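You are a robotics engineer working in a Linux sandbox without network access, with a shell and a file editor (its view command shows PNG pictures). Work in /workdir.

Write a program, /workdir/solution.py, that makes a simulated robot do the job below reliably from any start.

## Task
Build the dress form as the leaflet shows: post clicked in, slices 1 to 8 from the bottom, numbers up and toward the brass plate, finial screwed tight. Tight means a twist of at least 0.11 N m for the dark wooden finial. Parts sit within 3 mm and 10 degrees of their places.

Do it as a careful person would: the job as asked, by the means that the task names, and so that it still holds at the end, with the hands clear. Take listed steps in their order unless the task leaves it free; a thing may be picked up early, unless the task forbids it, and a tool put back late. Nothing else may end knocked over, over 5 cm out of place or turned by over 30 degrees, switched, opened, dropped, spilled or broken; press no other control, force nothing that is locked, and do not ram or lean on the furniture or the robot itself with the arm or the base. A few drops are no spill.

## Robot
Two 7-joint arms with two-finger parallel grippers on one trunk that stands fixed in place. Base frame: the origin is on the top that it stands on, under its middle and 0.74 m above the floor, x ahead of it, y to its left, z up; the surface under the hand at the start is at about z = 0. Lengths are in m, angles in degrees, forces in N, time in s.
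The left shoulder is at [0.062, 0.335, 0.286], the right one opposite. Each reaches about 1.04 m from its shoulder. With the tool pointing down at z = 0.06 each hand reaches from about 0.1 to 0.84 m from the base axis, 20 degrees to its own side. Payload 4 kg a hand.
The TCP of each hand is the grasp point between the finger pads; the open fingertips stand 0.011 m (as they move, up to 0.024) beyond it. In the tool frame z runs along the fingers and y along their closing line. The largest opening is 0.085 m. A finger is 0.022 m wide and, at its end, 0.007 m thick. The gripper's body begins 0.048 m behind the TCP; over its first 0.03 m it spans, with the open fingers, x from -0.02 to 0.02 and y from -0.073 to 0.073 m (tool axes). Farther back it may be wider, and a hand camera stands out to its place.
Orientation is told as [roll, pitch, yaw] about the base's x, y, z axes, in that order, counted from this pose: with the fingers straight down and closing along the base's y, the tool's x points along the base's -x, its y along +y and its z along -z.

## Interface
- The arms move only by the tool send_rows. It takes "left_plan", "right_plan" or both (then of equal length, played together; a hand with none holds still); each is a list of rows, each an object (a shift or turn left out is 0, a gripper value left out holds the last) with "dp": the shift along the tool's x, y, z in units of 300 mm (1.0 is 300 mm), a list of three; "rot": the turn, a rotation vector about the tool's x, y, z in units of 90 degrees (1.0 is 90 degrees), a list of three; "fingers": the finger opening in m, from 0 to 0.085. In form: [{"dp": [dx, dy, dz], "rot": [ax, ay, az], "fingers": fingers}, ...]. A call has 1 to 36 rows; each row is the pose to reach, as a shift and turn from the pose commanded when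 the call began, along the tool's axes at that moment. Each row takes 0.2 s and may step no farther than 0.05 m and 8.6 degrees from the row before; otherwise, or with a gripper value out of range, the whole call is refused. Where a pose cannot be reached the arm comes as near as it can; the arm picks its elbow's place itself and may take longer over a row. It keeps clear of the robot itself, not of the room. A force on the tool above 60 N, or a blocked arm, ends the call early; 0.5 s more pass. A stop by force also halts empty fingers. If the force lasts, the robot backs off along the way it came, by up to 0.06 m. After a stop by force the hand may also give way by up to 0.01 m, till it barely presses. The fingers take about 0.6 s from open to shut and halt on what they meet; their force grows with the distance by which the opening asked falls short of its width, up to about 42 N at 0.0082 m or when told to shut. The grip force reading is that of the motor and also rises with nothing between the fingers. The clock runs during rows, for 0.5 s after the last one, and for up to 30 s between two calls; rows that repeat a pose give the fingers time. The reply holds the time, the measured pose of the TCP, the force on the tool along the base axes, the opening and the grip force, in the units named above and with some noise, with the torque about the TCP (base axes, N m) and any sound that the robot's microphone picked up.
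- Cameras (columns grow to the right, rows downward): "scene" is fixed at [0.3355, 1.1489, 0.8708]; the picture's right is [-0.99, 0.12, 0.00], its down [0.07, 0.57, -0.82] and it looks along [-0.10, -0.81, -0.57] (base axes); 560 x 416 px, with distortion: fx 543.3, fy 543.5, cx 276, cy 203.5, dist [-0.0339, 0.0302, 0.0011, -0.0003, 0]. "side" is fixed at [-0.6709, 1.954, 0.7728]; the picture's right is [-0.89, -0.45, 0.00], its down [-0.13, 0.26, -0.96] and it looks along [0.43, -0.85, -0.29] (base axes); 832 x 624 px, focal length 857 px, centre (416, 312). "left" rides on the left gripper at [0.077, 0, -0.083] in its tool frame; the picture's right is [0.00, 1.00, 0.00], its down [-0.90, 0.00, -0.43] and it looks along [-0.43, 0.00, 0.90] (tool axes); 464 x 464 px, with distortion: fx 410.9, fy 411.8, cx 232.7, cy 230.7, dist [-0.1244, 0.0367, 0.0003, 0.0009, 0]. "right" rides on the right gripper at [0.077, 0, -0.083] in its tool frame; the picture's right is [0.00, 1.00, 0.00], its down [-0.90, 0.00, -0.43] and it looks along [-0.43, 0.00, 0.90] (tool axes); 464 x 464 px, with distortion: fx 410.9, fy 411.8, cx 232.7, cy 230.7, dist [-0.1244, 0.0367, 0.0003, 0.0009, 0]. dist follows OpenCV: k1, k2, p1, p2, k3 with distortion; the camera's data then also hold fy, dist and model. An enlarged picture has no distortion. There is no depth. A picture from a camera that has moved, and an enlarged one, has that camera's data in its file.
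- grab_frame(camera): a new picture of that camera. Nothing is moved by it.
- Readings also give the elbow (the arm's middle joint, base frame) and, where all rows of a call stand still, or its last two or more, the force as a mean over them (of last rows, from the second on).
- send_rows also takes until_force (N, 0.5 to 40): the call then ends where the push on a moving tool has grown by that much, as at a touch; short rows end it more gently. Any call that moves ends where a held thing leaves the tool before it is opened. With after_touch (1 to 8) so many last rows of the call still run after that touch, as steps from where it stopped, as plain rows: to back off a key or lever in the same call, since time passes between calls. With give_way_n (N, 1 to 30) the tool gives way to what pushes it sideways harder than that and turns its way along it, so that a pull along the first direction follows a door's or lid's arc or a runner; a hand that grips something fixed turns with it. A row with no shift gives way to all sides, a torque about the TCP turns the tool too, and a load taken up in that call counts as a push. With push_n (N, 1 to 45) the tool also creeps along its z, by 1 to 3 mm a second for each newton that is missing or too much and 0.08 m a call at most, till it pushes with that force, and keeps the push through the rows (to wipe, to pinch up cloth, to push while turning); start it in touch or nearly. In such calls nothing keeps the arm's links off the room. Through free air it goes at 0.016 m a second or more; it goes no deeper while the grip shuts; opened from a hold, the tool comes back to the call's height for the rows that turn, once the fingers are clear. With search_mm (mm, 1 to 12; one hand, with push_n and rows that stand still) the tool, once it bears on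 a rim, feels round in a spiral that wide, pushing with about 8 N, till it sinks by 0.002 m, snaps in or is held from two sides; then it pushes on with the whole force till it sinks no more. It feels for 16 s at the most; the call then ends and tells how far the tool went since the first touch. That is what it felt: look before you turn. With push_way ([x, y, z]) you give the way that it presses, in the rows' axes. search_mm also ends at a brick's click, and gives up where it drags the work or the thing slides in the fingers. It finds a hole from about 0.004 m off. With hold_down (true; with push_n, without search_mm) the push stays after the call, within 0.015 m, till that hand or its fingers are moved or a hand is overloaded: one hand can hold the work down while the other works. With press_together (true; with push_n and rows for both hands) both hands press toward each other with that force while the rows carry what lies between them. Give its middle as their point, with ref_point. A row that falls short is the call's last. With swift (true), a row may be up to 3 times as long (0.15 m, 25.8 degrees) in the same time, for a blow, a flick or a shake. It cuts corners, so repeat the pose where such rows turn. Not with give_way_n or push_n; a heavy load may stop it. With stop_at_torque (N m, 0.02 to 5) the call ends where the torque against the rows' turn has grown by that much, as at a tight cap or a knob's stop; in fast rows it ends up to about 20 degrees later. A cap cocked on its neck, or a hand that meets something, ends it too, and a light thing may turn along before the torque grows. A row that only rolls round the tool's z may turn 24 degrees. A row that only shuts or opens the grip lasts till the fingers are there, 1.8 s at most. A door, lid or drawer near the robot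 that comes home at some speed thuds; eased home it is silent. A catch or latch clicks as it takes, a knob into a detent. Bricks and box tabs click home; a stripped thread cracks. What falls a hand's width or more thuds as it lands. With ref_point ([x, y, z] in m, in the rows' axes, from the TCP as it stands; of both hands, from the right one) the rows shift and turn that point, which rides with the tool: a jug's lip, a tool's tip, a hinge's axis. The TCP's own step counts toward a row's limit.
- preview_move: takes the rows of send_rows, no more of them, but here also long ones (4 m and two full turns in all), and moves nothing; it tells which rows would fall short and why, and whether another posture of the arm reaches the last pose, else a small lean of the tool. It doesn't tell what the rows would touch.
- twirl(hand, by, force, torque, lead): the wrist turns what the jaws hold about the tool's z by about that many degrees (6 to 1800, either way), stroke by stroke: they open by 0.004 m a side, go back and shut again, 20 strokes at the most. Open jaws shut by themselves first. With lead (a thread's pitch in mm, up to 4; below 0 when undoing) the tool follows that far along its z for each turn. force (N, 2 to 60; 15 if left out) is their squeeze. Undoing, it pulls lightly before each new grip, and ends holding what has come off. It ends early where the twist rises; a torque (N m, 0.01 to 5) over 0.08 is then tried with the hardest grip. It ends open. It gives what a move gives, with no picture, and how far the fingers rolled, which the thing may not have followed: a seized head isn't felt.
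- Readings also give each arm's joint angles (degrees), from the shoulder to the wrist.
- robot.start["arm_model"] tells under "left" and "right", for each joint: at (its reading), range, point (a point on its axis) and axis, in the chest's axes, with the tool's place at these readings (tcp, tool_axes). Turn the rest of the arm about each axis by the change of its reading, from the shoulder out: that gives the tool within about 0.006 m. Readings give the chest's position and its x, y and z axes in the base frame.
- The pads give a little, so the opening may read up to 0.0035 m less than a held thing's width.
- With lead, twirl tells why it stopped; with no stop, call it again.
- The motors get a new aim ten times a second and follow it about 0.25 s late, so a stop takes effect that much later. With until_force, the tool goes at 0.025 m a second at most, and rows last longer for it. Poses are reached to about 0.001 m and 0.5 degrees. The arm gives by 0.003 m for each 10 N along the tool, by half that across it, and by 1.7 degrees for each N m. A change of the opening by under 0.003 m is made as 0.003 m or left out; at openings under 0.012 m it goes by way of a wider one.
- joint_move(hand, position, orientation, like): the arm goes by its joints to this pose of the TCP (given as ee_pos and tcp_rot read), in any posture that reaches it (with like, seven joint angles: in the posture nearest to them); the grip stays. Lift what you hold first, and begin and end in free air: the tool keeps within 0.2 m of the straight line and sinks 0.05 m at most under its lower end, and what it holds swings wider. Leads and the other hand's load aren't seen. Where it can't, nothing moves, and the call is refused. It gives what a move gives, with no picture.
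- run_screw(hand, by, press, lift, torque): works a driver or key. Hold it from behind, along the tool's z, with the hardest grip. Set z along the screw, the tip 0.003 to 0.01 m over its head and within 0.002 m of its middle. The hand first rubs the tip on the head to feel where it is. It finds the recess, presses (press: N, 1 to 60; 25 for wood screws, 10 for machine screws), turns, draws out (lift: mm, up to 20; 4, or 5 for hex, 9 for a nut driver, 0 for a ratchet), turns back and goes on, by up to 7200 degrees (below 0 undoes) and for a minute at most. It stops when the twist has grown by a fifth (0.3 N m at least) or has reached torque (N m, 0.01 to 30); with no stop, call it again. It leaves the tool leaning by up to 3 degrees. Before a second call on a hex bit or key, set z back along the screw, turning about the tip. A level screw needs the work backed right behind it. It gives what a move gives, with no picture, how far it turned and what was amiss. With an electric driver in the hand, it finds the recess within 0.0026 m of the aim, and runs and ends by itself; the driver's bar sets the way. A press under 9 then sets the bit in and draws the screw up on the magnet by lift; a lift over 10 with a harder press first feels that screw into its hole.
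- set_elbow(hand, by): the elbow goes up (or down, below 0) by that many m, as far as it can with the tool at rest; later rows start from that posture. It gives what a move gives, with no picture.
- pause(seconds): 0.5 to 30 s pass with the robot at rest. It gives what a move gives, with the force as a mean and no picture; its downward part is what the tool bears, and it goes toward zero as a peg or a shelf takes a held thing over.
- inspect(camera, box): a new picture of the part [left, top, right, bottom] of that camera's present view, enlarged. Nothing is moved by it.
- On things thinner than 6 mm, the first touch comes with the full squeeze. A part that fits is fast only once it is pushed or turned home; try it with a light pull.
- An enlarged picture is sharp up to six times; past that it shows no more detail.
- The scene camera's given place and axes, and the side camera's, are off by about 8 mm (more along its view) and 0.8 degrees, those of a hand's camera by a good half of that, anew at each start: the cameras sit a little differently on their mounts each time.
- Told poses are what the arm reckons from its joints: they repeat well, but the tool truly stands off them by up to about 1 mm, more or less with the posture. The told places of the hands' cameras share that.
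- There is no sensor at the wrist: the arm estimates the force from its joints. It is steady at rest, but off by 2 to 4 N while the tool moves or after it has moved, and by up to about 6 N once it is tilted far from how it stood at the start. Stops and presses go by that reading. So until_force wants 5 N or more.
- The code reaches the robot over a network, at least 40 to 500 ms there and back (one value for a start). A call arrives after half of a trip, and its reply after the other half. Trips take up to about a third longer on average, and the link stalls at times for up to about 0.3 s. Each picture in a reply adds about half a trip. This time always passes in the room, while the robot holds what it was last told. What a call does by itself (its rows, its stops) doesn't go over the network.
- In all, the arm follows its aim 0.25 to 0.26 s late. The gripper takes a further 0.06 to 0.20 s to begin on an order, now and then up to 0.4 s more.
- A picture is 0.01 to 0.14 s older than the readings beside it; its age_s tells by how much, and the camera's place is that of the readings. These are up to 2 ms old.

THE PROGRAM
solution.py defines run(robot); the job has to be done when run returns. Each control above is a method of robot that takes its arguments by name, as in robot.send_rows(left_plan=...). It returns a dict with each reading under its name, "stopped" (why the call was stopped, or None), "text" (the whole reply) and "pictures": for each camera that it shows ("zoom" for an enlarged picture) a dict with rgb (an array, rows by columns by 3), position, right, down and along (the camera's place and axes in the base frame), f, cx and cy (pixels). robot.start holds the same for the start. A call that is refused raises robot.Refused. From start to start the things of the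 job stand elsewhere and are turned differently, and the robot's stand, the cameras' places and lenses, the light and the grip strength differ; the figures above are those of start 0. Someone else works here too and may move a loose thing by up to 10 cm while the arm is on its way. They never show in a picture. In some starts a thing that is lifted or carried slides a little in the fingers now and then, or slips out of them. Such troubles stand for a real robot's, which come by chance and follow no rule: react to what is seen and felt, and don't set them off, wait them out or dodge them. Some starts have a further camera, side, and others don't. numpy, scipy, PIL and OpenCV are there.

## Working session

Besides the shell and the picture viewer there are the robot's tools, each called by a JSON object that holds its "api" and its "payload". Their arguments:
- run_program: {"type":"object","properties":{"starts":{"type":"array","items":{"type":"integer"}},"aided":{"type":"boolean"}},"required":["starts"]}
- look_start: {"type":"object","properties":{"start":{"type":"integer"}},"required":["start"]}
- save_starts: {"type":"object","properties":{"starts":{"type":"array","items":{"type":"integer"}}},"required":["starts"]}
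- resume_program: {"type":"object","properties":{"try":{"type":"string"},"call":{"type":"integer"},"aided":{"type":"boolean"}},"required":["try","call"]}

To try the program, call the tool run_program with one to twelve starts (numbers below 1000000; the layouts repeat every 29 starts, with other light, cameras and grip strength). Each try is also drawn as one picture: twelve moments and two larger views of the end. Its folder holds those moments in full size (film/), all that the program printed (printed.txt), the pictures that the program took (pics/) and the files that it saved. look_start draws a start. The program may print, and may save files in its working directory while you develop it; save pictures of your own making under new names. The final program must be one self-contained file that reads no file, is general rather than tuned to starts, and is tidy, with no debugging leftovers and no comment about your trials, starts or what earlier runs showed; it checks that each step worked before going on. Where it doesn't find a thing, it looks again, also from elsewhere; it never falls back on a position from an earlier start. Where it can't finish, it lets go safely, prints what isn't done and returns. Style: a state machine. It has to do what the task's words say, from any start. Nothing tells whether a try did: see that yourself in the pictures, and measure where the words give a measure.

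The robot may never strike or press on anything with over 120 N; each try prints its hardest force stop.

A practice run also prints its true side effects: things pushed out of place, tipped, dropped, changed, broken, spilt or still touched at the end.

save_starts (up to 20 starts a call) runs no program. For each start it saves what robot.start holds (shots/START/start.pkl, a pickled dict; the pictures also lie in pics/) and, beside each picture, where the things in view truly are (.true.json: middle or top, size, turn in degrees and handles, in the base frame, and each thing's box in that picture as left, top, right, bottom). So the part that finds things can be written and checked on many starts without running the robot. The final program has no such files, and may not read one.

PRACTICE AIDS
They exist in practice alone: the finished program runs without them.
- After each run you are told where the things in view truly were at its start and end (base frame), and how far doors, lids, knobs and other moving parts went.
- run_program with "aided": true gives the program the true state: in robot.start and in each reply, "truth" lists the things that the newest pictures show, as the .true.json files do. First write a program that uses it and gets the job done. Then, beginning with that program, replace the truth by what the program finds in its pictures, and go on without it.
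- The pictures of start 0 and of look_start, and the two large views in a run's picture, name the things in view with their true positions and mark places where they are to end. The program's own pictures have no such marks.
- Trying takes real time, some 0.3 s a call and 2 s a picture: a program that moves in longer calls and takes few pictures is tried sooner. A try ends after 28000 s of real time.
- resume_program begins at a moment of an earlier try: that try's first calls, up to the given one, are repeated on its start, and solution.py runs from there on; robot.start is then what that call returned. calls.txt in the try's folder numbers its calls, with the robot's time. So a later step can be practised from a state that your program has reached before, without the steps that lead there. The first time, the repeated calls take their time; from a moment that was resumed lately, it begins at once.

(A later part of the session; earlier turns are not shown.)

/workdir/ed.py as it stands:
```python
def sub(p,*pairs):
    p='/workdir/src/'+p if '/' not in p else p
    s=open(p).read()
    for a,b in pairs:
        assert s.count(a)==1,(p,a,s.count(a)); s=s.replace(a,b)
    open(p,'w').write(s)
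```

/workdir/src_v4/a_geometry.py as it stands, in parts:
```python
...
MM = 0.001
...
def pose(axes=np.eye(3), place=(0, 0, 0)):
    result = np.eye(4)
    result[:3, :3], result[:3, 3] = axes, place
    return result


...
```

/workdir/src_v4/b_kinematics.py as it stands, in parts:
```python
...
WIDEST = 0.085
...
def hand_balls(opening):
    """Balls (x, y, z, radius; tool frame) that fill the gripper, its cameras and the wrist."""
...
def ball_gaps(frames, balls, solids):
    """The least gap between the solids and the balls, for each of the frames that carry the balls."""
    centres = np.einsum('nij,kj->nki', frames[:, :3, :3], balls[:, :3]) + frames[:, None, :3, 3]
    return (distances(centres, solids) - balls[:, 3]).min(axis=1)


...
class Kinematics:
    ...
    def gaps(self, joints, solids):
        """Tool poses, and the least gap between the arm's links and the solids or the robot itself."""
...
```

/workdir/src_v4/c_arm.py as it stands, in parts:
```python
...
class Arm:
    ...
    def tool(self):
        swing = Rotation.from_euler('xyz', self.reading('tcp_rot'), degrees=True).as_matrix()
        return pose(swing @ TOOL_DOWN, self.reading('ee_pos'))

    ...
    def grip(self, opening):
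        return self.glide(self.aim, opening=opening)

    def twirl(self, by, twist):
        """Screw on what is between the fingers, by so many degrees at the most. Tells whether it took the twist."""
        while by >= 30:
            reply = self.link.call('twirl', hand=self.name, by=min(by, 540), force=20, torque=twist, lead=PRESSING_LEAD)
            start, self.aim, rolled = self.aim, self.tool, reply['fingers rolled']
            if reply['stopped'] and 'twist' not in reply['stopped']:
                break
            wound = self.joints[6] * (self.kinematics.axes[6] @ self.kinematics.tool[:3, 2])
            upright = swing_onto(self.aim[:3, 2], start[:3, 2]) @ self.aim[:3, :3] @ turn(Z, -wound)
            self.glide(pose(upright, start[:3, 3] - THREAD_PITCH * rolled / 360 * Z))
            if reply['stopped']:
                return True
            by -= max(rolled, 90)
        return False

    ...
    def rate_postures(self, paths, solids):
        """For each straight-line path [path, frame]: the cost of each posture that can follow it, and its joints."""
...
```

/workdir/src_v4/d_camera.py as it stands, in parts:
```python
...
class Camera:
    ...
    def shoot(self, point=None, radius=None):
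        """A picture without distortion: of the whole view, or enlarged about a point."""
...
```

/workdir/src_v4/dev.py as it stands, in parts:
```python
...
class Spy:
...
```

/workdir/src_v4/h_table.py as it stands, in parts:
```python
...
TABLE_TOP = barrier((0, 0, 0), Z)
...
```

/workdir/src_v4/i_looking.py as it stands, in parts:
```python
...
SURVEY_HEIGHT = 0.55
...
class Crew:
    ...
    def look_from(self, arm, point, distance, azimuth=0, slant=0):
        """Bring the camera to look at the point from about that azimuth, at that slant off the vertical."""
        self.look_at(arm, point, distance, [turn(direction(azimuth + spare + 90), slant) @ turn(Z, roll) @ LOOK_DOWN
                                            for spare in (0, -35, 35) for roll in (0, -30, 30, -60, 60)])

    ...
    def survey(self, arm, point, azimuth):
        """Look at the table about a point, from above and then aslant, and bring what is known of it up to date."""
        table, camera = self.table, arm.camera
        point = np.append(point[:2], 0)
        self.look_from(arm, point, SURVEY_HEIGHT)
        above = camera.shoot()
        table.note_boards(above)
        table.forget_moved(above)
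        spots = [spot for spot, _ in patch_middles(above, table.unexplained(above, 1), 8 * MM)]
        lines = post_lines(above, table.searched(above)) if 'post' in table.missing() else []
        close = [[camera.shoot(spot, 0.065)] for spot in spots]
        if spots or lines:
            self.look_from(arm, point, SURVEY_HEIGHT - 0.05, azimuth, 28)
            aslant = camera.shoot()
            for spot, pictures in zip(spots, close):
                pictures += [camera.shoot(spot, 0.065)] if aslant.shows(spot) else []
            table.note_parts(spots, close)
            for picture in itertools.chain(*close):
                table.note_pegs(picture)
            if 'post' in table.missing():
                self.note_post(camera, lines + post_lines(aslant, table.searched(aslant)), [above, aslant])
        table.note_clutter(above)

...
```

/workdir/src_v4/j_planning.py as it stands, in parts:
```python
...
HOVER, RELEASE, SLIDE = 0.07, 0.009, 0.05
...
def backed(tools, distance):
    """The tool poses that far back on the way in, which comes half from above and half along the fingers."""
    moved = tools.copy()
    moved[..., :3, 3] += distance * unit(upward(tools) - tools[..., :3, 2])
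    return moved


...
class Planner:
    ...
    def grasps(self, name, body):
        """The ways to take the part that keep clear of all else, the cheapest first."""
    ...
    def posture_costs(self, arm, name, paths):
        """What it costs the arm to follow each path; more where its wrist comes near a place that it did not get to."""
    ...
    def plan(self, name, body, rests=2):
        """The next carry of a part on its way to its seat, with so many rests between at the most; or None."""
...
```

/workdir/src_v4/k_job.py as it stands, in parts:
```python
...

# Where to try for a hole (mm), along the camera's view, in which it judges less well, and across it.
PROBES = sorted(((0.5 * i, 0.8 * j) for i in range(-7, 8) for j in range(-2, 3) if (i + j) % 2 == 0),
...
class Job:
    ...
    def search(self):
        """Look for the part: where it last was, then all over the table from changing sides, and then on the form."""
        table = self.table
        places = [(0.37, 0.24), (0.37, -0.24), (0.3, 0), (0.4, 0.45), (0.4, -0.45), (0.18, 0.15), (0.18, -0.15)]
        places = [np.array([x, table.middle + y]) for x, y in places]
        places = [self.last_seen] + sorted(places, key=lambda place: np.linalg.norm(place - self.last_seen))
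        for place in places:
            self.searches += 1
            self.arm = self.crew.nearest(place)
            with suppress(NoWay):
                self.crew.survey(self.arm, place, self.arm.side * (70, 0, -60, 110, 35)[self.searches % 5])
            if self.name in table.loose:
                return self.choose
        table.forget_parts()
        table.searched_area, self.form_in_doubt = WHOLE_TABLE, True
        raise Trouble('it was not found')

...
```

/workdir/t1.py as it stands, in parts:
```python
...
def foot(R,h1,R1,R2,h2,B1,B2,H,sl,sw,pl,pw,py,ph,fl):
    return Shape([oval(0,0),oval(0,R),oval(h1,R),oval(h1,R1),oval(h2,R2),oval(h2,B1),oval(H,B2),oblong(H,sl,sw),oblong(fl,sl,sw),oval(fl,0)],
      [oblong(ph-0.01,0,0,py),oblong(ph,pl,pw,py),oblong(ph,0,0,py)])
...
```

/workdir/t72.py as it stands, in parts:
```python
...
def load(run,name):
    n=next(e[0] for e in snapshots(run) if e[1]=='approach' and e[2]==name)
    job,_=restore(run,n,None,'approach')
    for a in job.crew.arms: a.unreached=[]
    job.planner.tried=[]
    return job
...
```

```bash
cd /workdir && python - <<'EOF'
from ed import sub
sub('i_looking.py',("""        self.look_from(arm, point, SURVEY_HEIGHT)
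        above = camera.shoot()
""","""        self.look_from(arm, point, SURVEY_HEIGHT)
        arm.clear_view()
        above = camera.shoot()
"""))
sub('c_arm.py',("""    def twirl(self, by, twist):
""","""    def clear_view(self):
        \"\"\"Open the fingers wide, so that they hide little from the camera.\"\"\"
        if self.opening < WIDEST - 5 * MM:
            self.grip(WIDEST)

    def twirl(self, by, twist):
"""))
sub('k_job.py',("""        places = [(0.37, 0.24), (0.37, -0.24), (0.3, 0), (0.4, 0.45), (0.4, -0.45), (0.18, 0.15), (0.18, -0.15)]
        places = [np.array([x, table.middle + y]) for x, y in places]
""","""        places = [np.array([ahead, table.middle + aside]) for ahead, aside in SEARCH_PLACES]
"""),("""# Where to try for a hole""","""# Views that together cover the table: how far ahead, and how far aside of the foot.
SEARCH_PLACES = [(0.3, 0)] + [(ahead, side * aside) for side in (1, -1)
                              for ahead, aside in ((0.37, 0.24), (0.42, 0.48), (0.18, 0.15), (0.18, 0.52))]

# Where to try for a hole"""))
EOF
grep -n "WIDEST" src/*.py | head -4; cat > x_260.py <<'EOF'

def run(robot):
    now = robot.start
    first = pickle.load(open('/workdir/shots/260/start.pkl', 'rb'))
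    robot = Spy(robot)
    robot.start = first
    job = Job(robot)
    job.crew.left.link.readings = now
    for arm in job.crew.arms:
        arm.aim, arm.parked, arm.trail = arm.tool, False, []
    job.last_seen = np.array([0.32, 0.5])
    for arm in job.crew.arms: arm.clear_view()
    look = job.look_around
    def look_around():
        state = look()
        job.table.loose.pop('post', None)
        job.crew.left.grip(0.025)
        return state
    job.run(look_around)
EOF
./mk.sh x_260.py
```

```text
src/b_kinematics.py:6:WIDEST = 0.085
src/b_kinematics.py:23:    crank = np.radians(39 - 46 * opening / WIDEST)
src/c_arm.py:77:                    rows[-1]['fingers'] = float(np.clip(opening, 0, WIDEST))
src/c_arm.py:96:        if self.opening < WIDEST - 5 * MM:
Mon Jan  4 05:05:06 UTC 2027
```

{"api": "save_starts", "payload": {"starts": [260]}}

```text
shots/260: start.pkl, pics/000_scene.true.json, pics/000_right.true.json, pics/000_left.true.json, pics/000_side.true.json
```

{"api": "resume_program", "payload": {"try": "056_start260", "call": 111}}

```text
start 260: the program ran to its end; ended at 709 s after 106 calls; force stops 0; side effects: none; picture: runs/058_start260/film.png
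truly, at the start (base frame, m): dress form foot middle [0.254, -0.079, 0.014], turned 172.0 degrees; long dark sleeve middle [0.373, 0.042, 0.026], turned 83.0 degrees; dress form slice middle [0.18, -0.393, 0.017], turned -140.0 degrees; dress form slice middle [0.293, 0.256, 0.017], turned -103.0 degrees; dress form slice middle [0.263, 0.073, 0.017], turned -86.0 degrees; dress form slice middle [0.31, -0.231, 0.017], turned -101.0 degrees; dress form slice middle [0.166, 0.169, 0.014], turned -94.0 degrees; dress form slice middle [0.32, -0.346, 0.017], turned -154.0 degrees; dress form slice middle [0.359, 0.115, 0.017], turned -172.0 degrees; dress form slice middle [0.23, -0.235, 0.017], turned -82.0 degrees; short pale neck middle [0.415, -0.418, 0.017], turned 151.0 degrees; brass neck disc middle [0.426, -0.367, 0.012], turned 166.0 degrees; flat metal post middle [0.454, 0.211, 0.01], turned 1.0 degrees; dark wooden finial middle [0.422, -0.264, 0.022], turned -134.0 degrees; dress form leaflet middle [0.577, -0.044, 0.133], turned -91.0 degrees; post board middle [0.308, 0.145, 0.016], turned -90.0 degrees
truly, at the end (base frame, m): dress form foot middle [0.254, -0.079, 0.014], turned 172.0 degrees; long dark sleeve middle [0.373, 0.042, 0.026], turned 83.0 degrees; dress form slice middle [0.18, -0.393, 0.017], turned -140.0 degrees; dress form slice middle [0.293, 0.256, 0.017], turned -103.0 degrees; dress form slice middle [0.263, 0.073, 0.017], turned -86.0 degrees; dress form slice middle [0.31, -0.231, 0.017], turned -101.0 degrees; dress form slice middle [0.166, 0.169, 0.014], turned -94.0 degrees; dress form slice middle [0.32, -0.346, 0.017], turned -154.0 degrees; dress form slice middle [0.359, 0.115, 0.017], turned -172.0 degrees;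 dress form slice middle [0.23, -0.235, 0.017], turned -82.0 degrees; short pale neck middle [0.415, -0.418, 0.017], turned 151.0 degrees; brass neck disc middle [0.426, -0.367, 0.012], turned 166.0 degrees; flat metal post middle [0.131, 0.49, 0.01], turned -165.0 degrees; dark wooden finial middle [0.422, -0.264, 0.022], turned -134.0 degrees
post: no clear way for the right arm
post: no clear way for the right arm
post: no clear way for the right arm
post: no clear way for the right arm
post: no clear way for the right arm
post: no clear way for the right arm
post: no clear way for the right arm
post: no clear way for the right arm
post: no clear way for the right arm
post: no clear way for the right arm
post: no clear way for the right arm
post: no clear way for the right arm
post: no clear way for the right arm
post: no clear way for the right arm
post: no clear way for the right arm
Not done: post, sleeve, slice 1, slice 2, slice 3, slice 4, slice 5, slice 6, slice 7, slice 8, neck, disc, finial, tightening the finial
```

```bash
cd /workdir && grep -v inspect runs/058_start260/log.txt | cut -c1-170 | sed -n 1,90p | awk '{ if ($2=="joint") print $1,$2,$3,$4,$5,$6,$7,$8; else print }' | cut -c1-110
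```

```text
   1 send_ l 238.4 [0.284, 0.5033, 0.4422] [0.1, 25.3, -179.9] F [-0.9, -2.3, 1.2] w 0.0848 0.0 q [-63, -16, 0
   2 send_ r 239.8 [0.3402, -0.4574, 0.6599] [0.2, 54.9, -179.9] F [-0.9, 1.6, 0.8] w 0.0853 0.1 q [-55, -20, 
STATE look_around post 2
3 joint l 241.7 [0.3394, 0.44, 0.6603] [0.2,
4 joint r 244.6 [0.3013, -0.1084, 0.3928] [0.3,
7 joint r 249.8 [0.2944, -0.0642, 0.1841] [-0.1,
9 joint r 253.9 [0.2564, -0.0579, 0.2087] [0.1,
11 joint r 260.0 [0.2694, -0.0881, 0.15] [0.0,
13 joint r 262.8 [0.3012, -0.0482, 0.2184] [19.5,
14 joint r 266.0 [0.3246, -0.0397, 0.1439] [-2.4,
15 joint r 267.4 [0.3239, -0.044, 0.1277] [-1.5,
16 joint r 269.7 [0.2205, -0.0672, 0.1078] [-0.2,
cal right [ 0.002  -0.0029 -0.0056] [-0.5005 -0.0549  0.3232] [ 0.2535 -0.0788 -0.    ]
18 joint r 273.1 [0.3085, -0.0791, 0.1661] [-12.5,
19 joint r 277.6 [0.5273, -0.1368, 0.6072] [-86.5,
20 joint r 280.6 [0.4538, 0.0207, 0.4359] [-34.0,
21 joint r 283.0 [0.4298, -0.1524, 0.4845] [-14.1,
23 joint r 285.3 [0.4291, 0.0051, 0.4825] [13.8,
25 joint r 287.9 [0.343, -0.2979, 0.437] [0.0,
34 joint r 293.7 [0.4957, -0.4048, 0.3567] [-2.2,
47 joint r 330.3 [0.3397, -0.457, 0.6601] [-0.4,
48 joint l 332.8 [0.4161, 0.1858, 0.5138] [3.4,
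49 joint l 335.3 [0.2367, -0.0481, 0.3922] [-0.1,
52 joint l 339.7 [0.2932, -0.0936, 0.1838] [0.0,
54 joint l 343.5 [0.2567, -0.1019, 0.2082] [0.1,
56 joint l 349.7 [0.2693, -0.0743, 0.1487] [0.0,
58 joint l 353.3 [0.263, -0.2853, 0.1787] [4.5,
59 joint l 356.9 [0.2174, -0.0832, 0.106] [0.2,
cal left [-0.0055  0.0018  0.0008] [-0.1171 -0.1492 -0.3475] [ 0.2543 -0.0788 -0.    ]
61 joint l 362.2 [0.3225, -0.228, 0.4233] [52.0,
62 joint l 366.1 [0.3397, 0.1747, 0.4429] [0.3,
70 joint l 371.0 [0.4925, 0.2657, 0.3597] [15.7,
   82 send_ l 404.8 [0.4921, 0.2653, 0.36] [15.6, 2.0, -176.0] F [1.3, -3.6, 1.1] w 0.0257 0.0 q [-2, 14, 0, 8
STATE choose post 82
STATE search post 82
83 joint l 407.3 [0.2941, 0.4797, 0.4423] [0.1,
   84 send_ l 408.7 [0.2949, 0.4794, 0.4425] [-0.1, 25.7, -150.1] F [0.1, -3.3, 1.0] w 0.0853 0.1 q [-33, -23,
86 joint l 413.4 [0.4439, 0.4035, 0.3613] [-2.4,
STATE choose post 89
PLAN post right lean -30 cost 120 rest None [  0.     -14.398  128.1316] 0.03
STATE approach post 89
   90 send_ r 443.6 [0.3399, -0.4572, 0.6598] [-0.5, 54.9, 179.5] F [0.2, 1.0, -0.6] w 0.03 0.0 q [-55, -20, 9
91 joint l 447.0 [0.3398, 0.3996, 0.66] [0.2,
TROUBLE post no clear way for the right arm
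STATE recover post 91
STATE choose post 91
PLAN post right lean -30 cost 493 rest None [ -0.     -16.3481 157.4982] 0.03
STATE approach post 91
   92 send_ r 465.5 [0.3399, -0.4572, 0.6598] [-0.5, 54.9, 179.5] F [-0.5, 1.0, -0.1] w 0.03 0.2 q [-55, -20, 
TROUBLE post no clear way for the right arm
STATE recover post 92
STATE choose post 92
PLAN post right lean 50 cost 759 rest [ 0.217  -0.6164  0.0161] [  0.     -20.3527 154.1269] 0.03
STATE approach post 92
   93 send_ r 484.3 [0.3399, -0.4572, 0.6598] [-0.5, 54.9, 179.5] F [-0.6, 0.9, -0.1] w 0.03 0.0 q [-55, -20, 
TROUBLE post no clear way for the right arm
STATE recover post 93
STATE choose post 93
PLAN post right lean -40 cost 1165 rest None [  0.     -16.7839 127.0585] 0.03
STATE approach post 93
   94 send_ r 502.6 [0.3399, -0.4572, 0.6598] [-0.5, 54.9, 179.5] F [-0.8, 0.8, 0.0] w 0.03 0.1 q [-55, -20, 9
TROUBLE post no clear way for the right arm
STATE recover post 94
STATE choose post 94
PLAN post right lean -30 cost 1495 rest None [  0.     -16.6453 161.9746] 0.03
STATE approach post 94
   95 send_ r 521.2 [0.3399, -0.4572, 0.6598] [-0.5, 54.9, 179.5] F [-0.6, 0.9, -0.1] w 0.03 0.0 q [-55, -20, 
TROUBLE post no clear way for the right arm
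STATE recover post 95
STATE choose post 95
PLAN post right lean 50 cost 1870 rest [ 0.217  -0.6164  0.0161] [  0.     -20.3527 154.1269] 0.03
STATE approach post 95
   96 send_ r 541.7 [0.3399, -0.4572, 0.6598] [-0.5, 54.9, 179.5] F [-0.6, 0.8, 0.0] w 0.03 0.1 q [-55, -20, 9
TROUBLE post no clear way for the right arm
STATE recover post 96
STATE choose post 96
PLAN post right lean -30 cost 2106 rest None [  0.     -14.398  128.1316] 0.03
STATE approach post 96
   97 send_ r 558.9 [0.3399, -0.4572, 0.6598] [-0.5, 54.9, 179.5] F [-0.5, 0.6, 0.0] w 0.03 0.0 q [-55, -20, 9
TROUBLE post no clear way for the right arm
STATE recover post 97
STATE choose post 97
PLAN post right lean -30 cost 2607 rest None [  0.     -16.6453 161.9746] 0.03
STATE approach post 97
   98 send_ r 577.5 [0.3399, -0.4572, 0.6598] [-0.5, 54.9, 179.5] F [-0.5, 1.0, 0.0] w 0.03 0.0 q [-55, -20, 9
TROUBLE post no clear way for the right arm
STATE recover post 98
STATE choose post 98
PLAN post right lean 50 cost 2847 rest [ 0.217  -0.6164  0.0161] [  0.     -20.3527 154.1269] 0.03
STATE approach post 98
```

```bash
cd /workdir && cat src/j_planning.py && cat t72.py | head -60
```

```text
# --------------------------------------------------------------------------------------------------------------
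# Planning: how to take a part, and where to bring it
# --------------------------------------------------------------------------------------------------------------

PAD_WIDTH, PAD_LENGTH, PAD_THICKNESS = 0.022, 0.0375, 0.0075
TIP_ROOM = 1.5 * MM
HOVER, RELEASE, SLIDE = 0.07, 0.009, 0.05
OVER_TIP = 0.02
GOOD_ENOUGH, BEARABLE, DETOUR = 200, 500, 120

# The stretches of each part's axis (mm) that the pads may bear on, each with what it costs to choose it.
HOLDS = {name: [(0, SHAPES[name].height / MM, 0)] for name in SEATS}
HOLDS.update(post=[(62, 78, 0), (87, 103, 5), (112, 128, 25), (137, 153, 60)], sleeve=[(8, 28, 0)],
             finial=[(16.4, 28.4, 0), (0, 12, 80)])

# What each degree of lean costs on the slices that taper so much that a pad's corner may squeeze them out.
SLIPPERY = {'slice 7': 3, 'slice 8': 6}


@dataclass(eq=False)
class Grasp:
    """A tool pose on a part: where the part lies, and in the part's own frame."""
    tool: np.ndarray
    on_part: np.ndarray
    width: float
    opening: float
    cost: float


@dataclass
class Plan:
    """One carry of a part, to its seat or to a rest on the table from which it can be taken better."""
    arm: Arm
    grasp: Grasp
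    rest: np.ndarray | None
    cost: float


def about_middle(shape, axes):
    return pose(axes, shape.middle - axes @ shape.middle)


def slanting_axis(shape):
    """A frame for gripping a tapering slice, rolled so that the slopes which the two pads meet are more alike."""
    below, above = shape.rings[1:3].mean(axis=1)
    return pose(swing_onto(Z, Z + unit(above - below)), below)


def handy_pose(name, body):
    """The pose to plan with: a round part has its y level, and a lying post is rolled as the jaws will roll it."""
    frame, level = body.pose.copy(), axes_along(body.pose[:3, 2], Z)
    if name in ROUND:
        frame[:3, :3] = level
    elif name == 'post' and body.tilt > 45:
        frame[:3, :3] = level @ turn(Z, 90 * round(heading(level.T @ frame[:3, 0]) / 90))
    return frame


def upward(tools):
    """The way up that lies in the plane of the pads."""
    closing = tools[..., :3, 1]
    return unit(Z - closing * closing[..., 2:])


def backed(tools, distance):
    """The tool poses that far back on the way in, which comes half from above and half along the fingers."""
    moved = tools.copy()
    moved[..., :3, 3] += distance * unit(upward(tools) - tools[..., :3, 2])
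    return moved


def withdrawn(tools):
    return tools @ pose(place=(0, 0, -HOVER))


def pad_cover(tools, line, tip):
    """How much of the line of points the pads cover, for each tool pose."""
    local = np.einsum('nji,nkj->nki', tools[:, :3, :3], line - tools[:, None, :3, 3])
    inside = np.minimum(PAD_WIDTH / 2 - np.abs(local[..., 0]),
                        PAD_LENGTH / 2 - np.abs(local[..., 2] - tip + PAD_LENGTH / 2))
    return np.clip(0.4 + inside / (6 * MM), 0, 1).mean(axis=1)


def sameness(tool, other):
    """From 1 for two tool poses that put the fingers in the same places, to 0 for unlike ones."""
    if np.linalg.norm((tool - other)[:3, 3]) > 0.025:
        return 0.0
    closing = angle_between(tool[:3, 1], other[:3, 1])
    return max(1 - max(min(closing, 180 - closing), angle_between(tool[:3, 2], other[:3, 2])) / 45, 0.0)


def seat_poses(name, seat):
    """All poses in which the part sits rightly on its seat."""
    yaws = np.arange(0, 360, 20) if name in ROUND else (0, 180) if name == 'post' else (0,)
    flips = (0, 180) if name in REVERSIBLE else (0,)
    return np.array([seat @ about_middle(SHAPES[name], turn(Z, yaw) @ turn(Y, flip)) for yaw in yaws for flip in flips])


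def suits_seat(name, on_part):
    """The camera has to see the post's tenon, the finial's stem, and down on the disc."""
    lean = np.degrees(np.arctan2(on_part[2, 0], -on_part[2, 2]))
    low, high = {'finial': (-52, 8), 'post': (-53, -20), 'disc': (-12, 48)}.get(name, (-52, 72))
    return low < lean < high or (name in REVERSIBLE and low < (lean % 360) - 180 < high)


def rest_tilts(name):
    """The tilts at which a part may be put down, the most useful first; a slanting slice settles flat."""
    if name.startswith('slice'):
        return (0,), (40, -40, 60, -60), (180,)
    return ((93, -93),) if name == 'post' else ((0, 180) if name in REVERSIBLE else (0,), (92, -92))


def lookout(name, seated, on_part, top):
    """The tool pose, over the form and turned as for the seat, from which the camera sees past the part to the top."""
    tool = seated @ on_part
    tool = shifted(tool, (top[2] + OVER_TIP - apply(seated, SHAPES[name].rings)[..., 2].min()) * Z)
    if name == 'post':
        return shifted(tool, 0.015 * Z - 0.07 * unit(tool[:3, 2] * (1, 1, 0)) + 0.035 * tool[:3, 1])
    sights = apply(inverse(on_part), SHAPES[name].rings) - CAMERA_PLACE
    ray = tool[:3, :3] @ turn(Y, np.degrees(np.arctan2(sights[..., 0], sights[..., 2])).max() + 11) @ Z
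    eye = apply(tool, CAMERA_PLACE)
    return shifted(tool, top - eye + ray * (eye[2] - top[2]) / ray[2] if ray[2] < -0.5 else 0.03 * Z)


class Planner:
    def __init__(self, crew):
        self.crew, self.table = crew, crew.table
        self.tried = []

    def crowding(self, name, tools, opening, slack=0.0):
        """What each tool pose costs for coming close to things; it is infinite where the hand would touch."""
        if not len(tools):
            return np.zeros(0)
        balls = hand_balls(opening)
        balls[:, 3] += 0.5 * MM + 0.04 * (tip_reach(opening) - balls[:, 2])
        beside = ball_gaps(tools, balls, self.table.hindrances(name) + MAST)
        below = ball_gaps(tools, balls, self.table.supports())
        return np.where(np.minimum(beside, below) > -slack, 8000 * np.maximum(0.005 - beside, 0), np.inf)

    def bare_grasps(self, name, frame, stretch, azimuths):
        """Tool poses that bring the pads on a stretch of the part's axis, clear of the floor; their costs and width."""
        shape, (low, high, extra) = SHAPES[name], stretch
        heights = np.linspace(low, high, 9) * MM
        block = min(shape.blocks, key=lambda block: abs(block.frame[2, 3] - heights[4]) - block.half[2])
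        width = 2 * block.half[0 if azimuths[0] == 90 else 1]
        frame = frame @ (slanting_axis(shape) if name in SLIPPERY else pose(place=block.frame[:3, 3] * (1, 1, 0)))
        line, tip = apply(frame, heights[:, None] * Z), tip_reach(width)
        axes = (frame[:3, :3] @ hand_axes(np.array(azimuths)[:, None], np.arange(-180, 180, 5)[None])).reshape(-1, 3, 3)
        axes = axes[(axes[:, 2, 2] < -0.15) & (np.abs(axes[:, 2, 1]) < 0.5)]
        corners = np.array(list(itertools.product((-PAD_WIDTH / 2, PAD_WIDTH / 2), (-1, 1), [tip])))
        corners[:, 1] *= width / 2 + PAD_THICKNESS + 4 * MM
        tools = []
        for depth, spare in itertools.product((3, 8, 13), (0, 2, 5)):
            tool = np.tile(np.eye(4), (len(axes), 1, 1))
            tool[:, :3, :3], tool[:, :3, 3] = axes, line[4] - (tip - depth * MM) * axes[:, :, 2]
            ends = np.einsum('nij,kj->nki', axes, corners) + tool[:, None, :3, 3]
            lack = (self.table.floor(ends) + TIP_ROOM - ends[..., 2]).max(axis=1, initial=0) + spare * MM
            tool[:, :3, 3] += upward(tool) * (lack / upward(tool)[:, 2])[:, None]
            tools.append(tool)
        tools = np.concatenate(tools)
        cover = pad_cover(tools, line, tip)
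        cost = extra + 120 * (1 - cover) + 60 * np.abs(tools[:, 2, 1]) + 15 * (1 + tools[:, 2, 2])
        leans = np.degrees(np.arccos(np.clip(-tools[:, :3, 2] @ frame[:3, 2], -1, 1)))
        cost += SLIPPERY.get(name, 0) * np.maximum(leans - 20, 0) * (frame[2, 2] > 0.5)
        return tools[cover > 0.35], cost[cover > 0.35], width

    def grasps(self, name, body):
        """The ways to take the part that keep clear of all else, the cheapest first."""
        frame, found = handy_pose(name, body), []
        itself = Body(body.shape, frame).solids
        sides = [np.arange(0, 360, 20)] if name in ROUND else [(0, 180), (90, 270)] if name == 'post' else [(0, 180)]
        for stretch, azimuths in itertools.product(HOLDS[name], sides):
            tools, cost, width = self.bare_grasps(name, frame, stretch, azimuths)
            cost += self.crowding(name, tools, width)
            cost[ball_gaps(tools, hand_balls(width + 4 * MM + body.shape.taper / 2), itself) < 0] = np.inf
            for spread, extra in ((0.016, 0), (0.008, 15)):
                opening, rating = max(width, 0.014) + spread, cost + extra
                for back in (0, 0.012, 0.03):
                    clear = np.flatnonzero(np.isfinite(rating))
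                    way = backed(tools[clear], back)
                    rating[clear] += self.crowding(name, way, opening) / 2
                    rating[clear[ball_gaps(way, hand_balls(opening), itself) < 2 * MM]] = np.inf
                for tool, price in zip(tools[np.isfinite(rating)], rating[np.isfinite(rating)]):
                    on_part = inverse(frame) @ tool
                    if name in ROUND:
                        on_part = pose(turn(Z, 90 - heading(on_part[:3, 1]))) @ on_part
                    price += 150 * sum(sameness(tool, old) for part, old in self.tried if part == name)
                    found.append(Grasp(tool, on_part, width, opening, price))
                cost = np.where(rating < cost + extra + 8, np.inf, cost)
        return sorted(found, key=lambda grasp: grasp.cost)

    def seat_path(self, name, seated, on_part):
        """Lookout, over the form, on the seat, and drawn back."""
        tool = seated @ on_part
        top = apply(self.table.foot.pose, (0, 0, SHAPES['foot'].height if name == 'post' else POST_TOP))
        return [lookout(name, seated, on_part, top), shifted(tool, (top[2] - SEATS[name]) * Z), tool, withdrawn(tool)]

    @staticmethod
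    def rest_path(tool):
        return [shifted(tool, HOVER * Z), tool, backed(tool, HOVER)]

    def goal_costs(self, name, grasps, goals, slack=0.0):
        """What it costs the hand to bring the part to each goal pose with each grasp: [grasp, goal]."""
        costs = np.full((len(grasps), len(goals)), np.inf)
        for width in {grasp.width for grasp in grasps}:
            rows = [row for row, grasp in enumerate(grasps) if grasp.width == width]
            tools = (goals @ np.array([grasps[row].on_part for row in rows])[:, None]).reshape(-1, 4, 4)
            cost = np.where(tools[:, 2, 2] < 0.1, 0.0, np.inf)
            for opening in (width, width + RELEASE):
                cost[np.isfinite(cost)] += self.crowding(name, tools[np.isfinite(cost)], opening, slack) / 2
            costs[rows] = cost.reshape(len(rows), -1)
        return costs

    def posture_costs(self, arm, name, paths):
        """What it costs the arm to follow each path; more where its wrist comes near a place that it did not get to."""
        if not paths:
            return np.zeros(0)
        paths, wrist = np.array(paths), (0, 0, -arm.kinematics.hand, 1)
        costs = arm.rate_postures(paths, self.table.solids(name) + self.crew.other(arm).parked_solids)[0].min(axis=1)
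        for tool in arm.unreached:
            costs += 2000 * np.maximum(0.2 - np.linalg.norm((paths[:, 0] - tool) @ wrist, axis=1), 0)
        return costs

    def carries(self, name, grasps, goals, goal_path, most):
        """The plans that take the part to one of the goals, the cheapest first; only the most likely are tried."""
        alike = {}
        for grasp in grasps:
            alike.setdefault((grasp.width, *np.round(grasp.on_part[:3].ravel(), 3) + 0.0), grasp)
        costs = dict(zip(alike, self.goal_costs(name, list(alike.values()), goals)))
        rated = [(grasp, (grasp.width, *np.round(grasp.on_part[:3].ravel(), 3) + 0.0)) for grasp in grasps]
        chosen = {}
        for grasp, key in sorted(rated, key=lambda entry: entry[0].cost + costs[entry[1]].min()):
            if np.isfinite(costs[key].min()):
                roughly = np.round(np.append(grasp.tool[:3, :3], 5 * grasp.tool[:3, 3]), 1) + 0.0
                chosen.setdefault(tuple(roughly), (grasp, key))
        chosen, plans = list(chosen.values())[:400], []
        for arm in self.crew.arms:
            picks = self.posture_costs(arm, name, [[backed(g.tool, HOVER), g.tool] for g, _ in chosen])
            order = np.argsort(picks + [grasp.cost + costs[key].min() for grasp, key in chosen])
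            known = {}
            for pick, (grasp, key) in ((picks[index], chosen[index]) for index in order if np.isfinite(picks[index])):
                usable = np.flatnonzero(np.isfinite(costs[key]))
                if key not in known and sum(map(len, known.values())) < most:
                    paths = [goal_path(name, goals[i], grasp.on_part) for i in usable]
                    known[key] = self.posture_costs(arm, name, paths)
                plans += [Plan(arm, grasp, goals[i], grasp.cost + pick + costs[key][i] + place)
                          for i, place in zip(usable, known.get(key, [])) if np.isfinite(place)]
        return sorted(plans, key=lambda plan: plan.cost)

    def plan(self, name, body, rests=2):
        """The next carry of a part on its way to its seat, with so many rests between at the most; or None."""
        grasps = self.grasps(name, body)
        final = [grasp for grasp in grasps if suits_seat(name, grasp.on_part)]
        direct = self.carries(name, final, seat_poses(name, self.table.seat(name)), self.seat_path, 150)
        options = [Plan(plan.arm, plan.grasp, None, plan.cost) for plan in direct[:1]]
        if rests and not (options and options[0].cost < GOOD_ENOUGH):
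            for further, tilts in enumerate(rest_tilts(name)):
                options += self.by_way_of_rest(name, grasps, tilts, min(further, rests - 1))
                if any(option.cost < BEARABLE for option in options):
                    break
        return min(options, key=lambda plan: plan.cost, default=None)

    def to_free_spot(self, name, grasps, attitudes):
        """The plans that put the part down at a roomy place in one of the attitudes, turned any way."""
        shape, solids = SHAPES[name], self.table.hindrances(name)
        goals = [resting(shape, turn(Z, yaw) @ axes, spot, spot[2]).pose
                 for spot in self.table.free_spots(name, 4) for yaw in range(0, 360, 30) for axes in attitudes]
        goals = np.array([goal for goal in goals if distances(apply(goal, shape.points[::9]), solids).min() > 0.01])
        if not len(goals):
            return []
        return self.carries(name, grasps[:900], goals, lambda _, rest, on_part: self.rest_path(rest @ on_part), 500)

    def out_of_corner(self, name, body):
        """A plan that only gets the part to where there is more room, as it lies; or None."""
        return next(iter(self.to_free_spot(name, self.grasps(name, body), [handy_pose(name, body)[:3, :3]])), None)

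    def slides(self, name, body):
        """The paths (above, on, moved) on which the shut fingertips can drag a hemmed-in part to more room."""
        table, points = self.table, apply(body.pose, body.shape.points[::5])
        solids = table.hindrances(name) + table.foot.solids + MAST + [arm.kinematics.column for arm in self.crew.arms]
        ways = direction(np.arange(0, 360, 15))[:, None] * np.linspace(0, SLIDE, 9)[:, None]
        moved = points + ways[:, :, None]
        room, sunk = distances(moved, solids).min(axis=2), (table.floor(moved, 0) - moved[..., 2]).max(axis=2)
        free = (room > np.minimum(room[:, :1], 4 * MM) - MM) & (sunk < np.maximum(sunk[:, :1], 0) + 2 * MM)
        gain = np.cumprod(free, axis=1) * (room - room[:, :1])
        if gain.max() < 5 * MM:
            return []
        way, top = ways.reshape(-1, 3)[gain.argmax()], points[points[:, 2] > points[:, 2].max() - 3 * MM].mean(axis=0)
        axes = hand_axes(np.arange(0, 360, 30)[:, None], np.array([0, -20, 20])[None]).reshape(-1, 3, 3)
        tools = np.array([pose(tool_axes, top - tip_reach(0) * tool_axes[:, 2]) for tool_axes in axes])
        clear = self.crowding(name, tools, 0) + self.crowding(name, shifted(tools, way), 0)
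        return [[shifted(tool, HOVER * Z), tool, shifted(tool, way)] for tool in tools[clear < clear.min() + 20]]

    def by_way_of_rest(self, name, grasps, tilts, rests):
        attitudes = [turn(Y, tilt) @ turn(Z, roll) for tilt in tilts for roll in ((0, 90) if name == 'post' else (0,))]
        options, tried = [], []
        for plan in self.to_free_spot(name, grasps, attitudes):
            body = self.table.settled(name, Body(SHAPES[name], plan.rest))
            look = np.append(body.middle, body.pose[:3, 2] if name in ROUND else body.pose[:3, :3])
            if len(options) < 3 and len(tried) < 10 and all(np.abs(look - old).max() > 0.1 for old in tried):
                tried.append(look)
                onward = self.plan(name, body, rests)
                if onward:
                    options.append(Plan(plan.arm, plan.grasp, plan.rest, plan.cost + onward.cost / 2 + DETOUR))
        return options
import glob, sys, time
exec(compile(''.join(open(f).read() for f in sorted(glob.glob('/workdir/src/[a-z]_*.py'))+['/workdir/src/dev.py']),'src_all','exec'))
def load(run,name):
    n=next(e[0] for e in snapshots(run) if e[1]=='approach' and e[2]==name)
    job,_=restore(run,n,None,'approach')
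    for a in job.crew.arms: a.unreached=[]
    job.planner.tried=[]
    return job
if __name__=='__main__':
    run=sys.argv[1]
    for name in sys.argv[2].split(','):
        job=load(run,name); t=job.table
        print(run,name,'foot',t.foot.middle,'middle',t.middle)
        for spot in eval(sys.argv[3]):
            for yaw in eval(sys.argv[4]):
                p=np.array([*spot,0.]); body=resting(SHAPES[name],turn(Z,yaw)@turn(Y,180),p,t.floor(p)); chain=[]
                for k in range(6):
                    t.loose[name]=body; t0=time.time(); pl=job.planner.plan(name,body); how='p'
                    if not pl: pl=job.planner.out_of_corner(name,body); how='c'
                    if not pl: chain.append('NONE'); break
                    lean=round(np.degrees(np.arccos(min(1,-pl.grasp.tool[2,2]))))
                    if pl.rest is None: chain.append(f'seat {pl.arm.name[0]} {pl.cost:.0f} lean {lean}'); break
                    body=t.settled(name,Body(SHAPES[name],pl.rest))
                    chain.append(f'{how} {pl.arm.name[0]} {pl.cost:.0f} lean {lean} -> tilt {Body(SHAPES[name],pl.rest).tilt:.0f} at {body.middle[:2].round(2)} ({time.time()-t0:.0f}s)')
                print('  ',spot,yaw,' | '.join(chain),flush=True)
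```

```bash
cd /workdir && cat src/b_kinematics.py
```

```text
# --------------------------------------------------------------------------------------------------------------
# The robot's shape and kinematics
# --------------------------------------------------------------------------------------------------------------

WIDEST = 0.085
CAMERA_PLACE = np.array([0.077, 0.0, -0.083])
CAMERA_LEAN = 25.6
MAST = [rod((0.05, 0, 0), (-0.11, 0, 0.85), 0.03), Solid(pose(place=(0.04, 0, 0.03)), (0.09, 0.06, 0.045))]
SWIVELS = np.arange(-80.0, 81.0, 16.0)
JOINT_MARGIN = 7.0
LINK_MARGIN = 0.015


def tip_reach(opening):
    """How far the fingertips stand beyond the TCP."""
    return 0.024 - 0.057 + np.sqrt(0.057 ** 2 - (0.005 + 0.369 * opening) ** 2)


def hand_balls(opening):
    """Balls (x, y, z, radius; tool frame) that fill the gripper, its cameras and the wrist."""
    tip, half = tip_reach(opening), opening / 2
    crank = np.radians(39 - 46 * opening / WIDEST)
    knuckle = (0.0306 + 0.03 * np.cos(crank), 0.0317 * np.sin(crank) - 0.0835)
    outer_link = np.linspace((half + 0.024, tip - 0.052), knuckle, 4)
    inner_link = np.linspace((half + 0.009, tip - 0.046), (0.0132, -0.0775), 4)[:3]
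    quarter = [(0.0102, half + y, tip - 0.0008, 0.0008) for y in (0.0008, 0.0067)]
    quarter += [(x, half + 0.0038, tip - back, 0.0038) for x in (0.0025, 0.0075) for back in (0.0038, 0.010)]
    quarter += [(0.005, half + 0.007, tip - back, 0.007) for back in (0.016, 0.027, 0.038)]
    quarter += [(0.006, y, z, 0.009) for y, z in outer_link] + [(0.012, y, z, 0.009) for y, z in inner_link]
    side = quarter + [(-x, y, z, radius) for x, y, z, radius in quarter]
    side += [(0, 0.036, -0.083, 0.019), (0, 0.018, -0.072, 0.021), (0.060, 0.029, -0.157, 0.023),
             (-0.045, 0.008, -0.095, 0.011), (-0.045, 0.008, -0.114, 0.011),
             (0.088, 0.006, -0.095, 0.010), (0.091, 0.006, -0.108, 0.010)]
    middle = [(0, 0, -0.066, 0.019), (0, 0, -0.095, 0.024), (0.076, 0, -0.103, 0.015), (0.060, 0, -0.157, 0.023)]
    middle += [(x, 0, -0.053, 0.005) for x in (-0.014, 0.014)] + [(x, 0, -0.102, 0.017) for x in (0.033, 0.056)]
    middle += [(0, 0, z, 0.040) for z in (-0.135, -0.165, -0.195, -0.225)]
    return np.array(side + [(x, -y, z, radius) for x, y, z, radius in side] + middle)


def ball_gaps(frames, balls, solids):
    """The least gap between the solids and the balls, for each of the frames that carry the balls."""
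    centres = np.einsum('nij,kj->nki', frames[:, :3, :3], balls[:, :3]) + frames[:, None, :3, 3]
    return (distances(centres, solids) - balls[:, 3]).min(axis=1)


def euler_zyz(axes, flip):
    first = np.arctan2(flip * axes[..., 1, 2], flip * axes[..., 0, 2])
    second = flip * np.arccos(np.clip(axes[..., 2, 2], -1, 1))
    third = np.arctan2(flip * axes[..., 2, 1], -flip * axes[..., 2, 0])
    return np.degrees(np.stack([first, second, third], axis=-1))


class Kinematics:
    """Forward and inverse kinematics of one arm, for whole arrays of postures at once."""

    def __init__(self, model, chest):
        self.limits = np.array(model['range'], float)
        self.axes = unit(np.array(model['axis']) @ chest[:3, :3].T)
        self.points = apply(chest, model['point'])
        self.tool = chest @ pose(np.array(model['tool_axes']).T, model['tcp'])
        tool, points, axes = self.forward(-np.array(model['at'])[None])
        self.tool, self.points, self.axes = tool[0], points[0], axes[0]
        self.signs = np.sign([axis[1 if i % 2 else 2] for i, axis in enumerate(self.axes)])
        self.shoulder = np.append(self.points[0, :2], self.points[1, 2])
        self.upper, self.fore = self.points[3, 2] - self.points[1, 2], self.points[5, 2] - self.points[3, 2]
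        self.hand = self.tool[2, 3] - self.points[5, 2]
        self.column = rod(self.shoulder * (1, 1, 0), self.shoulder + 0.04 * Z, 0.05)

    def forward(self, joints):
        """Tool poses, and the points and axes of the joints."""
        axes, place = np.tile(np.eye(3), (len(joints), 1, 1)), np.zeros((len(joints), 3))
        joint_points, joint_axes = [], []
        for axis, point, angle in zip(self.axes, self.points, joints.T):
            joint_points.append(axes @ point + place)
            joint_axes.append(axes @ axis)
            axes = axes @ turn(axis, angle)
            place = joint_points[-1] - axes @ point
        tool = np.tile(np.eye(4), (len(joints), 1, 1))
        tool[:, :3, :3], tool[:, :3, 3] = axes @ self.tool[:3, :3], axes @ self.tool[:3, 3] + place
        return tool, np.stack(joint_points, axis=1), np.stack(joint_axes, axis=1)

    def postures(self, frames):
        """Joint angles [frame, way, joint] for each way to hold elbow, shoulder and wrist; NaN where there are none."""
        ways = np.array(list(itertools.product(SWIVELS, (1, -1), (1, -1))))
        goals = np.repeat(frames, len(ways), axis=0)
        swivel, shoulder_flip, wrist_flip = np.tile(ways, (len(frames), 1)).T
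        wrist = goals[:, :3, 3] - self.hand * goals[:, :3, 2]
        for _ in range(3):
            joints = self._solve(wrist, goals[:, :3, :3], np.radians(swivel), shoulder_flip, wrist_flip)
            miss = goals[:, :3, 3] - self.forward(joints)[0][:, :3, 3]
            wrist = wrist + miss
        joints[(np.linalg.norm(miss, axis=1) > 0.006) | (self.slack(joints) < JOINT_MARGIN)] = np.nan
        return joints.reshape(len(frames), len(ways), 7)

    def _solve(self, wrist, tool_axes, swivel, shoulder_flip, wrist_flip):
        line = unit(wrist - self.shoulder)
        span = np.clip(np.linalg.norm(wrist - self.shoulder, axis=1), 0.15, self.upper + self.fore - 0.004)[:, None]
        sideways = unit(np.cross(Z, line))
        outward = np.cos(swivel)[:, None] * np.cross(line, sideways) + np.sin(swivel)[:, None] * sideways
        along = (span ** 2 + self.upper ** 2 - self.fore ** 2) / (2 * span)
        elbow = along * line + np.sqrt(self.upper ** 2 - along ** 2) * outward
        upper, fore = unit(elbow), unit(span * line - elbow)
        hinge = self.signs[3] * unit(np.cross(upper, fore))
        bend = self.signs[3] * np.degrees(np.arccos(np.clip((upper * fore).sum(axis=1), -1, 1)))
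        upper_axes = np.stack([np.cross(hinge, upper), hinge, upper], axis=2)
        wrist_axes = (upper_axes @ turn(Y, bend)).transpose(0, 2, 1) @ tool_axes @ self.tool[:3, :3].T
        return self.signs * np.column_stack([euler_zyz(upper_axes, shoulder_flip), bend,
                                             euler_zyz(wrist_axes, wrist_flip)])

    def slack(self, joints):
        return np.minimum(joints - self.limits[:, 0], self.limits[:, 1] - joints).min(axis=-1)

    def gaps(self, joints, solids):
        """Tool poses, and the least gap between the arm's links and the solids or the robot itself."""
        tool, points, _ = self.forward(joints)
        shoulder, elbow, wrist = points[:, 1, None], points[:, 3, None], points[:, 5, None]
        share = np.linspace(0, 1, 8)[:, None]
        upper, fore = shoulder + share[3:] * (elbow - shoulder), elbow + share * (wrist - elbow)
        hand = wrist + share * (tool[:, None, :3, 3] - wrist)
        links = distances(np.concatenate([upper, fore, hand[:, :3]], axis=1), solids + MAST) - 0.052
        column = distances(np.concatenate([fore[:, 5:], hand], axis=1), [self.column]) - 0.06
        folded = np.linalg.norm(upper[:, :, None] - hand[:, None, 2:], axis=3) - 0.12
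        return tool, np.minimum.reduce([links.min(axis=1), column.min(axis=1), folded.min(axis=(1, 2))])

    def solids(self, joints):
        """The arm as an obstacle for the other one."""
        tool, points, _ = (value[0] for value in self.forward(joints[None]))
        shoulder, elbow, wrist = points[1], points[3], points[5]
        hand = Solid(tool @ pose(place=(0.022, 0, -0.078)), (0.082, 0.076, 0.102), 0.04)
        return [self.column, hand] + [rod(a - 0.04 * unit(b - a), b + 0.04 * unit(b - a), 0.055) for a, b in
                                      ((shoulder, elbow), (elbow, wrist), (wrist, apply(tool, (0, 0, -0.18))))]
```

```bash
cd /workdir && cat > t75.py <<'EOF'
from t72 import *
job=load('058_start260','post'); t=job.table; pl=job.planner; body=t.loose['post']
print(body.middle, body.pose[:3,2], t.middle)
gs=pl.grasps('post',body); print(len(gs))
paths=np.array([[backed(g.tool,HOVER),g.tool] for g in gs])
for arm in job.crew.arms:
    c=pl.posture_costs(arm,'post',list(paths))
    c0=arm.rate_postures(paths,[TABLE_TOP])[0].min(axis=1)
    print(arm.name,np.isfinite(c).sum(),np.isfinite(c0).sum(), c.min(), c0.min())
    for i in np.argsort(c0)[:4]: print('   ',gs[i].tool[:3,3],gs[i].tool[:3,2],round(gs[i].cost),c0[i],c[i])
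arm=job.crew.right; g=job.plan.grasp
left=job.crew.left
solids=t.solids()+left.parked_solids
cost,j=arm.rate_postures(np.array([[backed(g.tool,HOVER),g.tool]]),solids)
k=np.argsort(cost[0])[:3]; print(g.tool, cost[0,k], j[0,k])
print('gaps',arm.gaps(j[0,k],solids,hand_balls(0.03)), [ball_gaps(backed(g.tool,HOVER)[None],hand_balls(.03),[s]) for s in left.parked_solids])
print(left.kinematics.limits, left.kinematics.hand, left.kinematics.upper,left.kinematics.fore)
EOF
python t75.py
```

```text
[0.129  0.4906 0.0078] [ 0.2531 -0.9652 -0.0663] -0.07690262647046507
798
left 0 54 inf 55.08228122871826
    [0.1329 0.4757 0.027 ] [ 0.1314 -0.5011 -0.8554] 140 55.08228122871826 inf
    [0.1336 0.4732 0.027 ] [ 0.1314 -0.5011 -0.8554] 126 59.757932935654715 inf
    [0.1342 0.4707 0.027 ] [ 0.1314 -0.5011 -0.8554] 126 64.4028784742406 inf
    [0.127  0.4983 0.0291] [ 0.112  -0.4271 -0.8973] 109 65.17507330793171 inf
right 36 350 18.12803549382912 0.0
    [0.1399 0.449  0.0229] [-0.217   0.8274 -0.518 ] 144 0.0 28.42518397956477
    [0.1401 0.4482 0.0216] [-0.2276  0.8679 -0.4415] 142 0.0 18.12803549382912
    [0.138  0.4563 0.027 ] [-0.1222  0.466  -0.8763] 133 0.0 inf
    [0.138  0.4563 0.027 ] [-0.1222  0.466  -0.8763] 133 0.0 inf
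[[-0.112   0.9673 -0.2276  0.1315]
 [ 0.4271  0.2537  0.8679  0.481 ]
 [ 0.8973 -0.     -0.4415  0.0216]
 [ 0.      0.      0.      1.    ]] [50.0297 57.9978 58.0639] [[ 73.2281  61.2317  -0.      88.1436  47.2056 -39.6624 -24.5886]
 [ 62.821   63.22   -17.8169  87.6603  44.5857 -30.6108  -9.3216]
 [ 83.8912  62.1778  18.0207  88.6423  46.3275 -48.887  -37.0363]]
gaps [-0.004 -0.004 -0.004] [array([-0.004]), array([0.11]), array([0.0333]), array([0.11]), array([0.11])]
[[-175.  175.]
 [-126.  126.]
 [-175.  175.]
 [   2.  145.]
 [-175.  175.]
 [-117.  117.]
 [-175.  175.]] 0.309502663662647 0.42084115485031065 0.3143747459645183
```

```bash
cd /workdir && python - <<'EOF'
import glob,cv2,numpy as np
ps=sorted(glob.glob('shots/*/pics/000_side.png'))
print(len(ps))
ps=ps[::max(1,len(ps)//9)][:9]
T=[cv2.resize(cv2.imread(p),(520,390),interpolation=cv2.INTER_AREA) for p in ps]
for t,p in zip(T,ps): cv2.putText(t,p.split('/')[1],(4,20),0,0.7,(0,0,255),2)
cv2.imwrite('sides2.png',np.vstack([np.hstack(T[i:i+3]) for i in range(0,9,3)]))
EOF
```

```text
55
```

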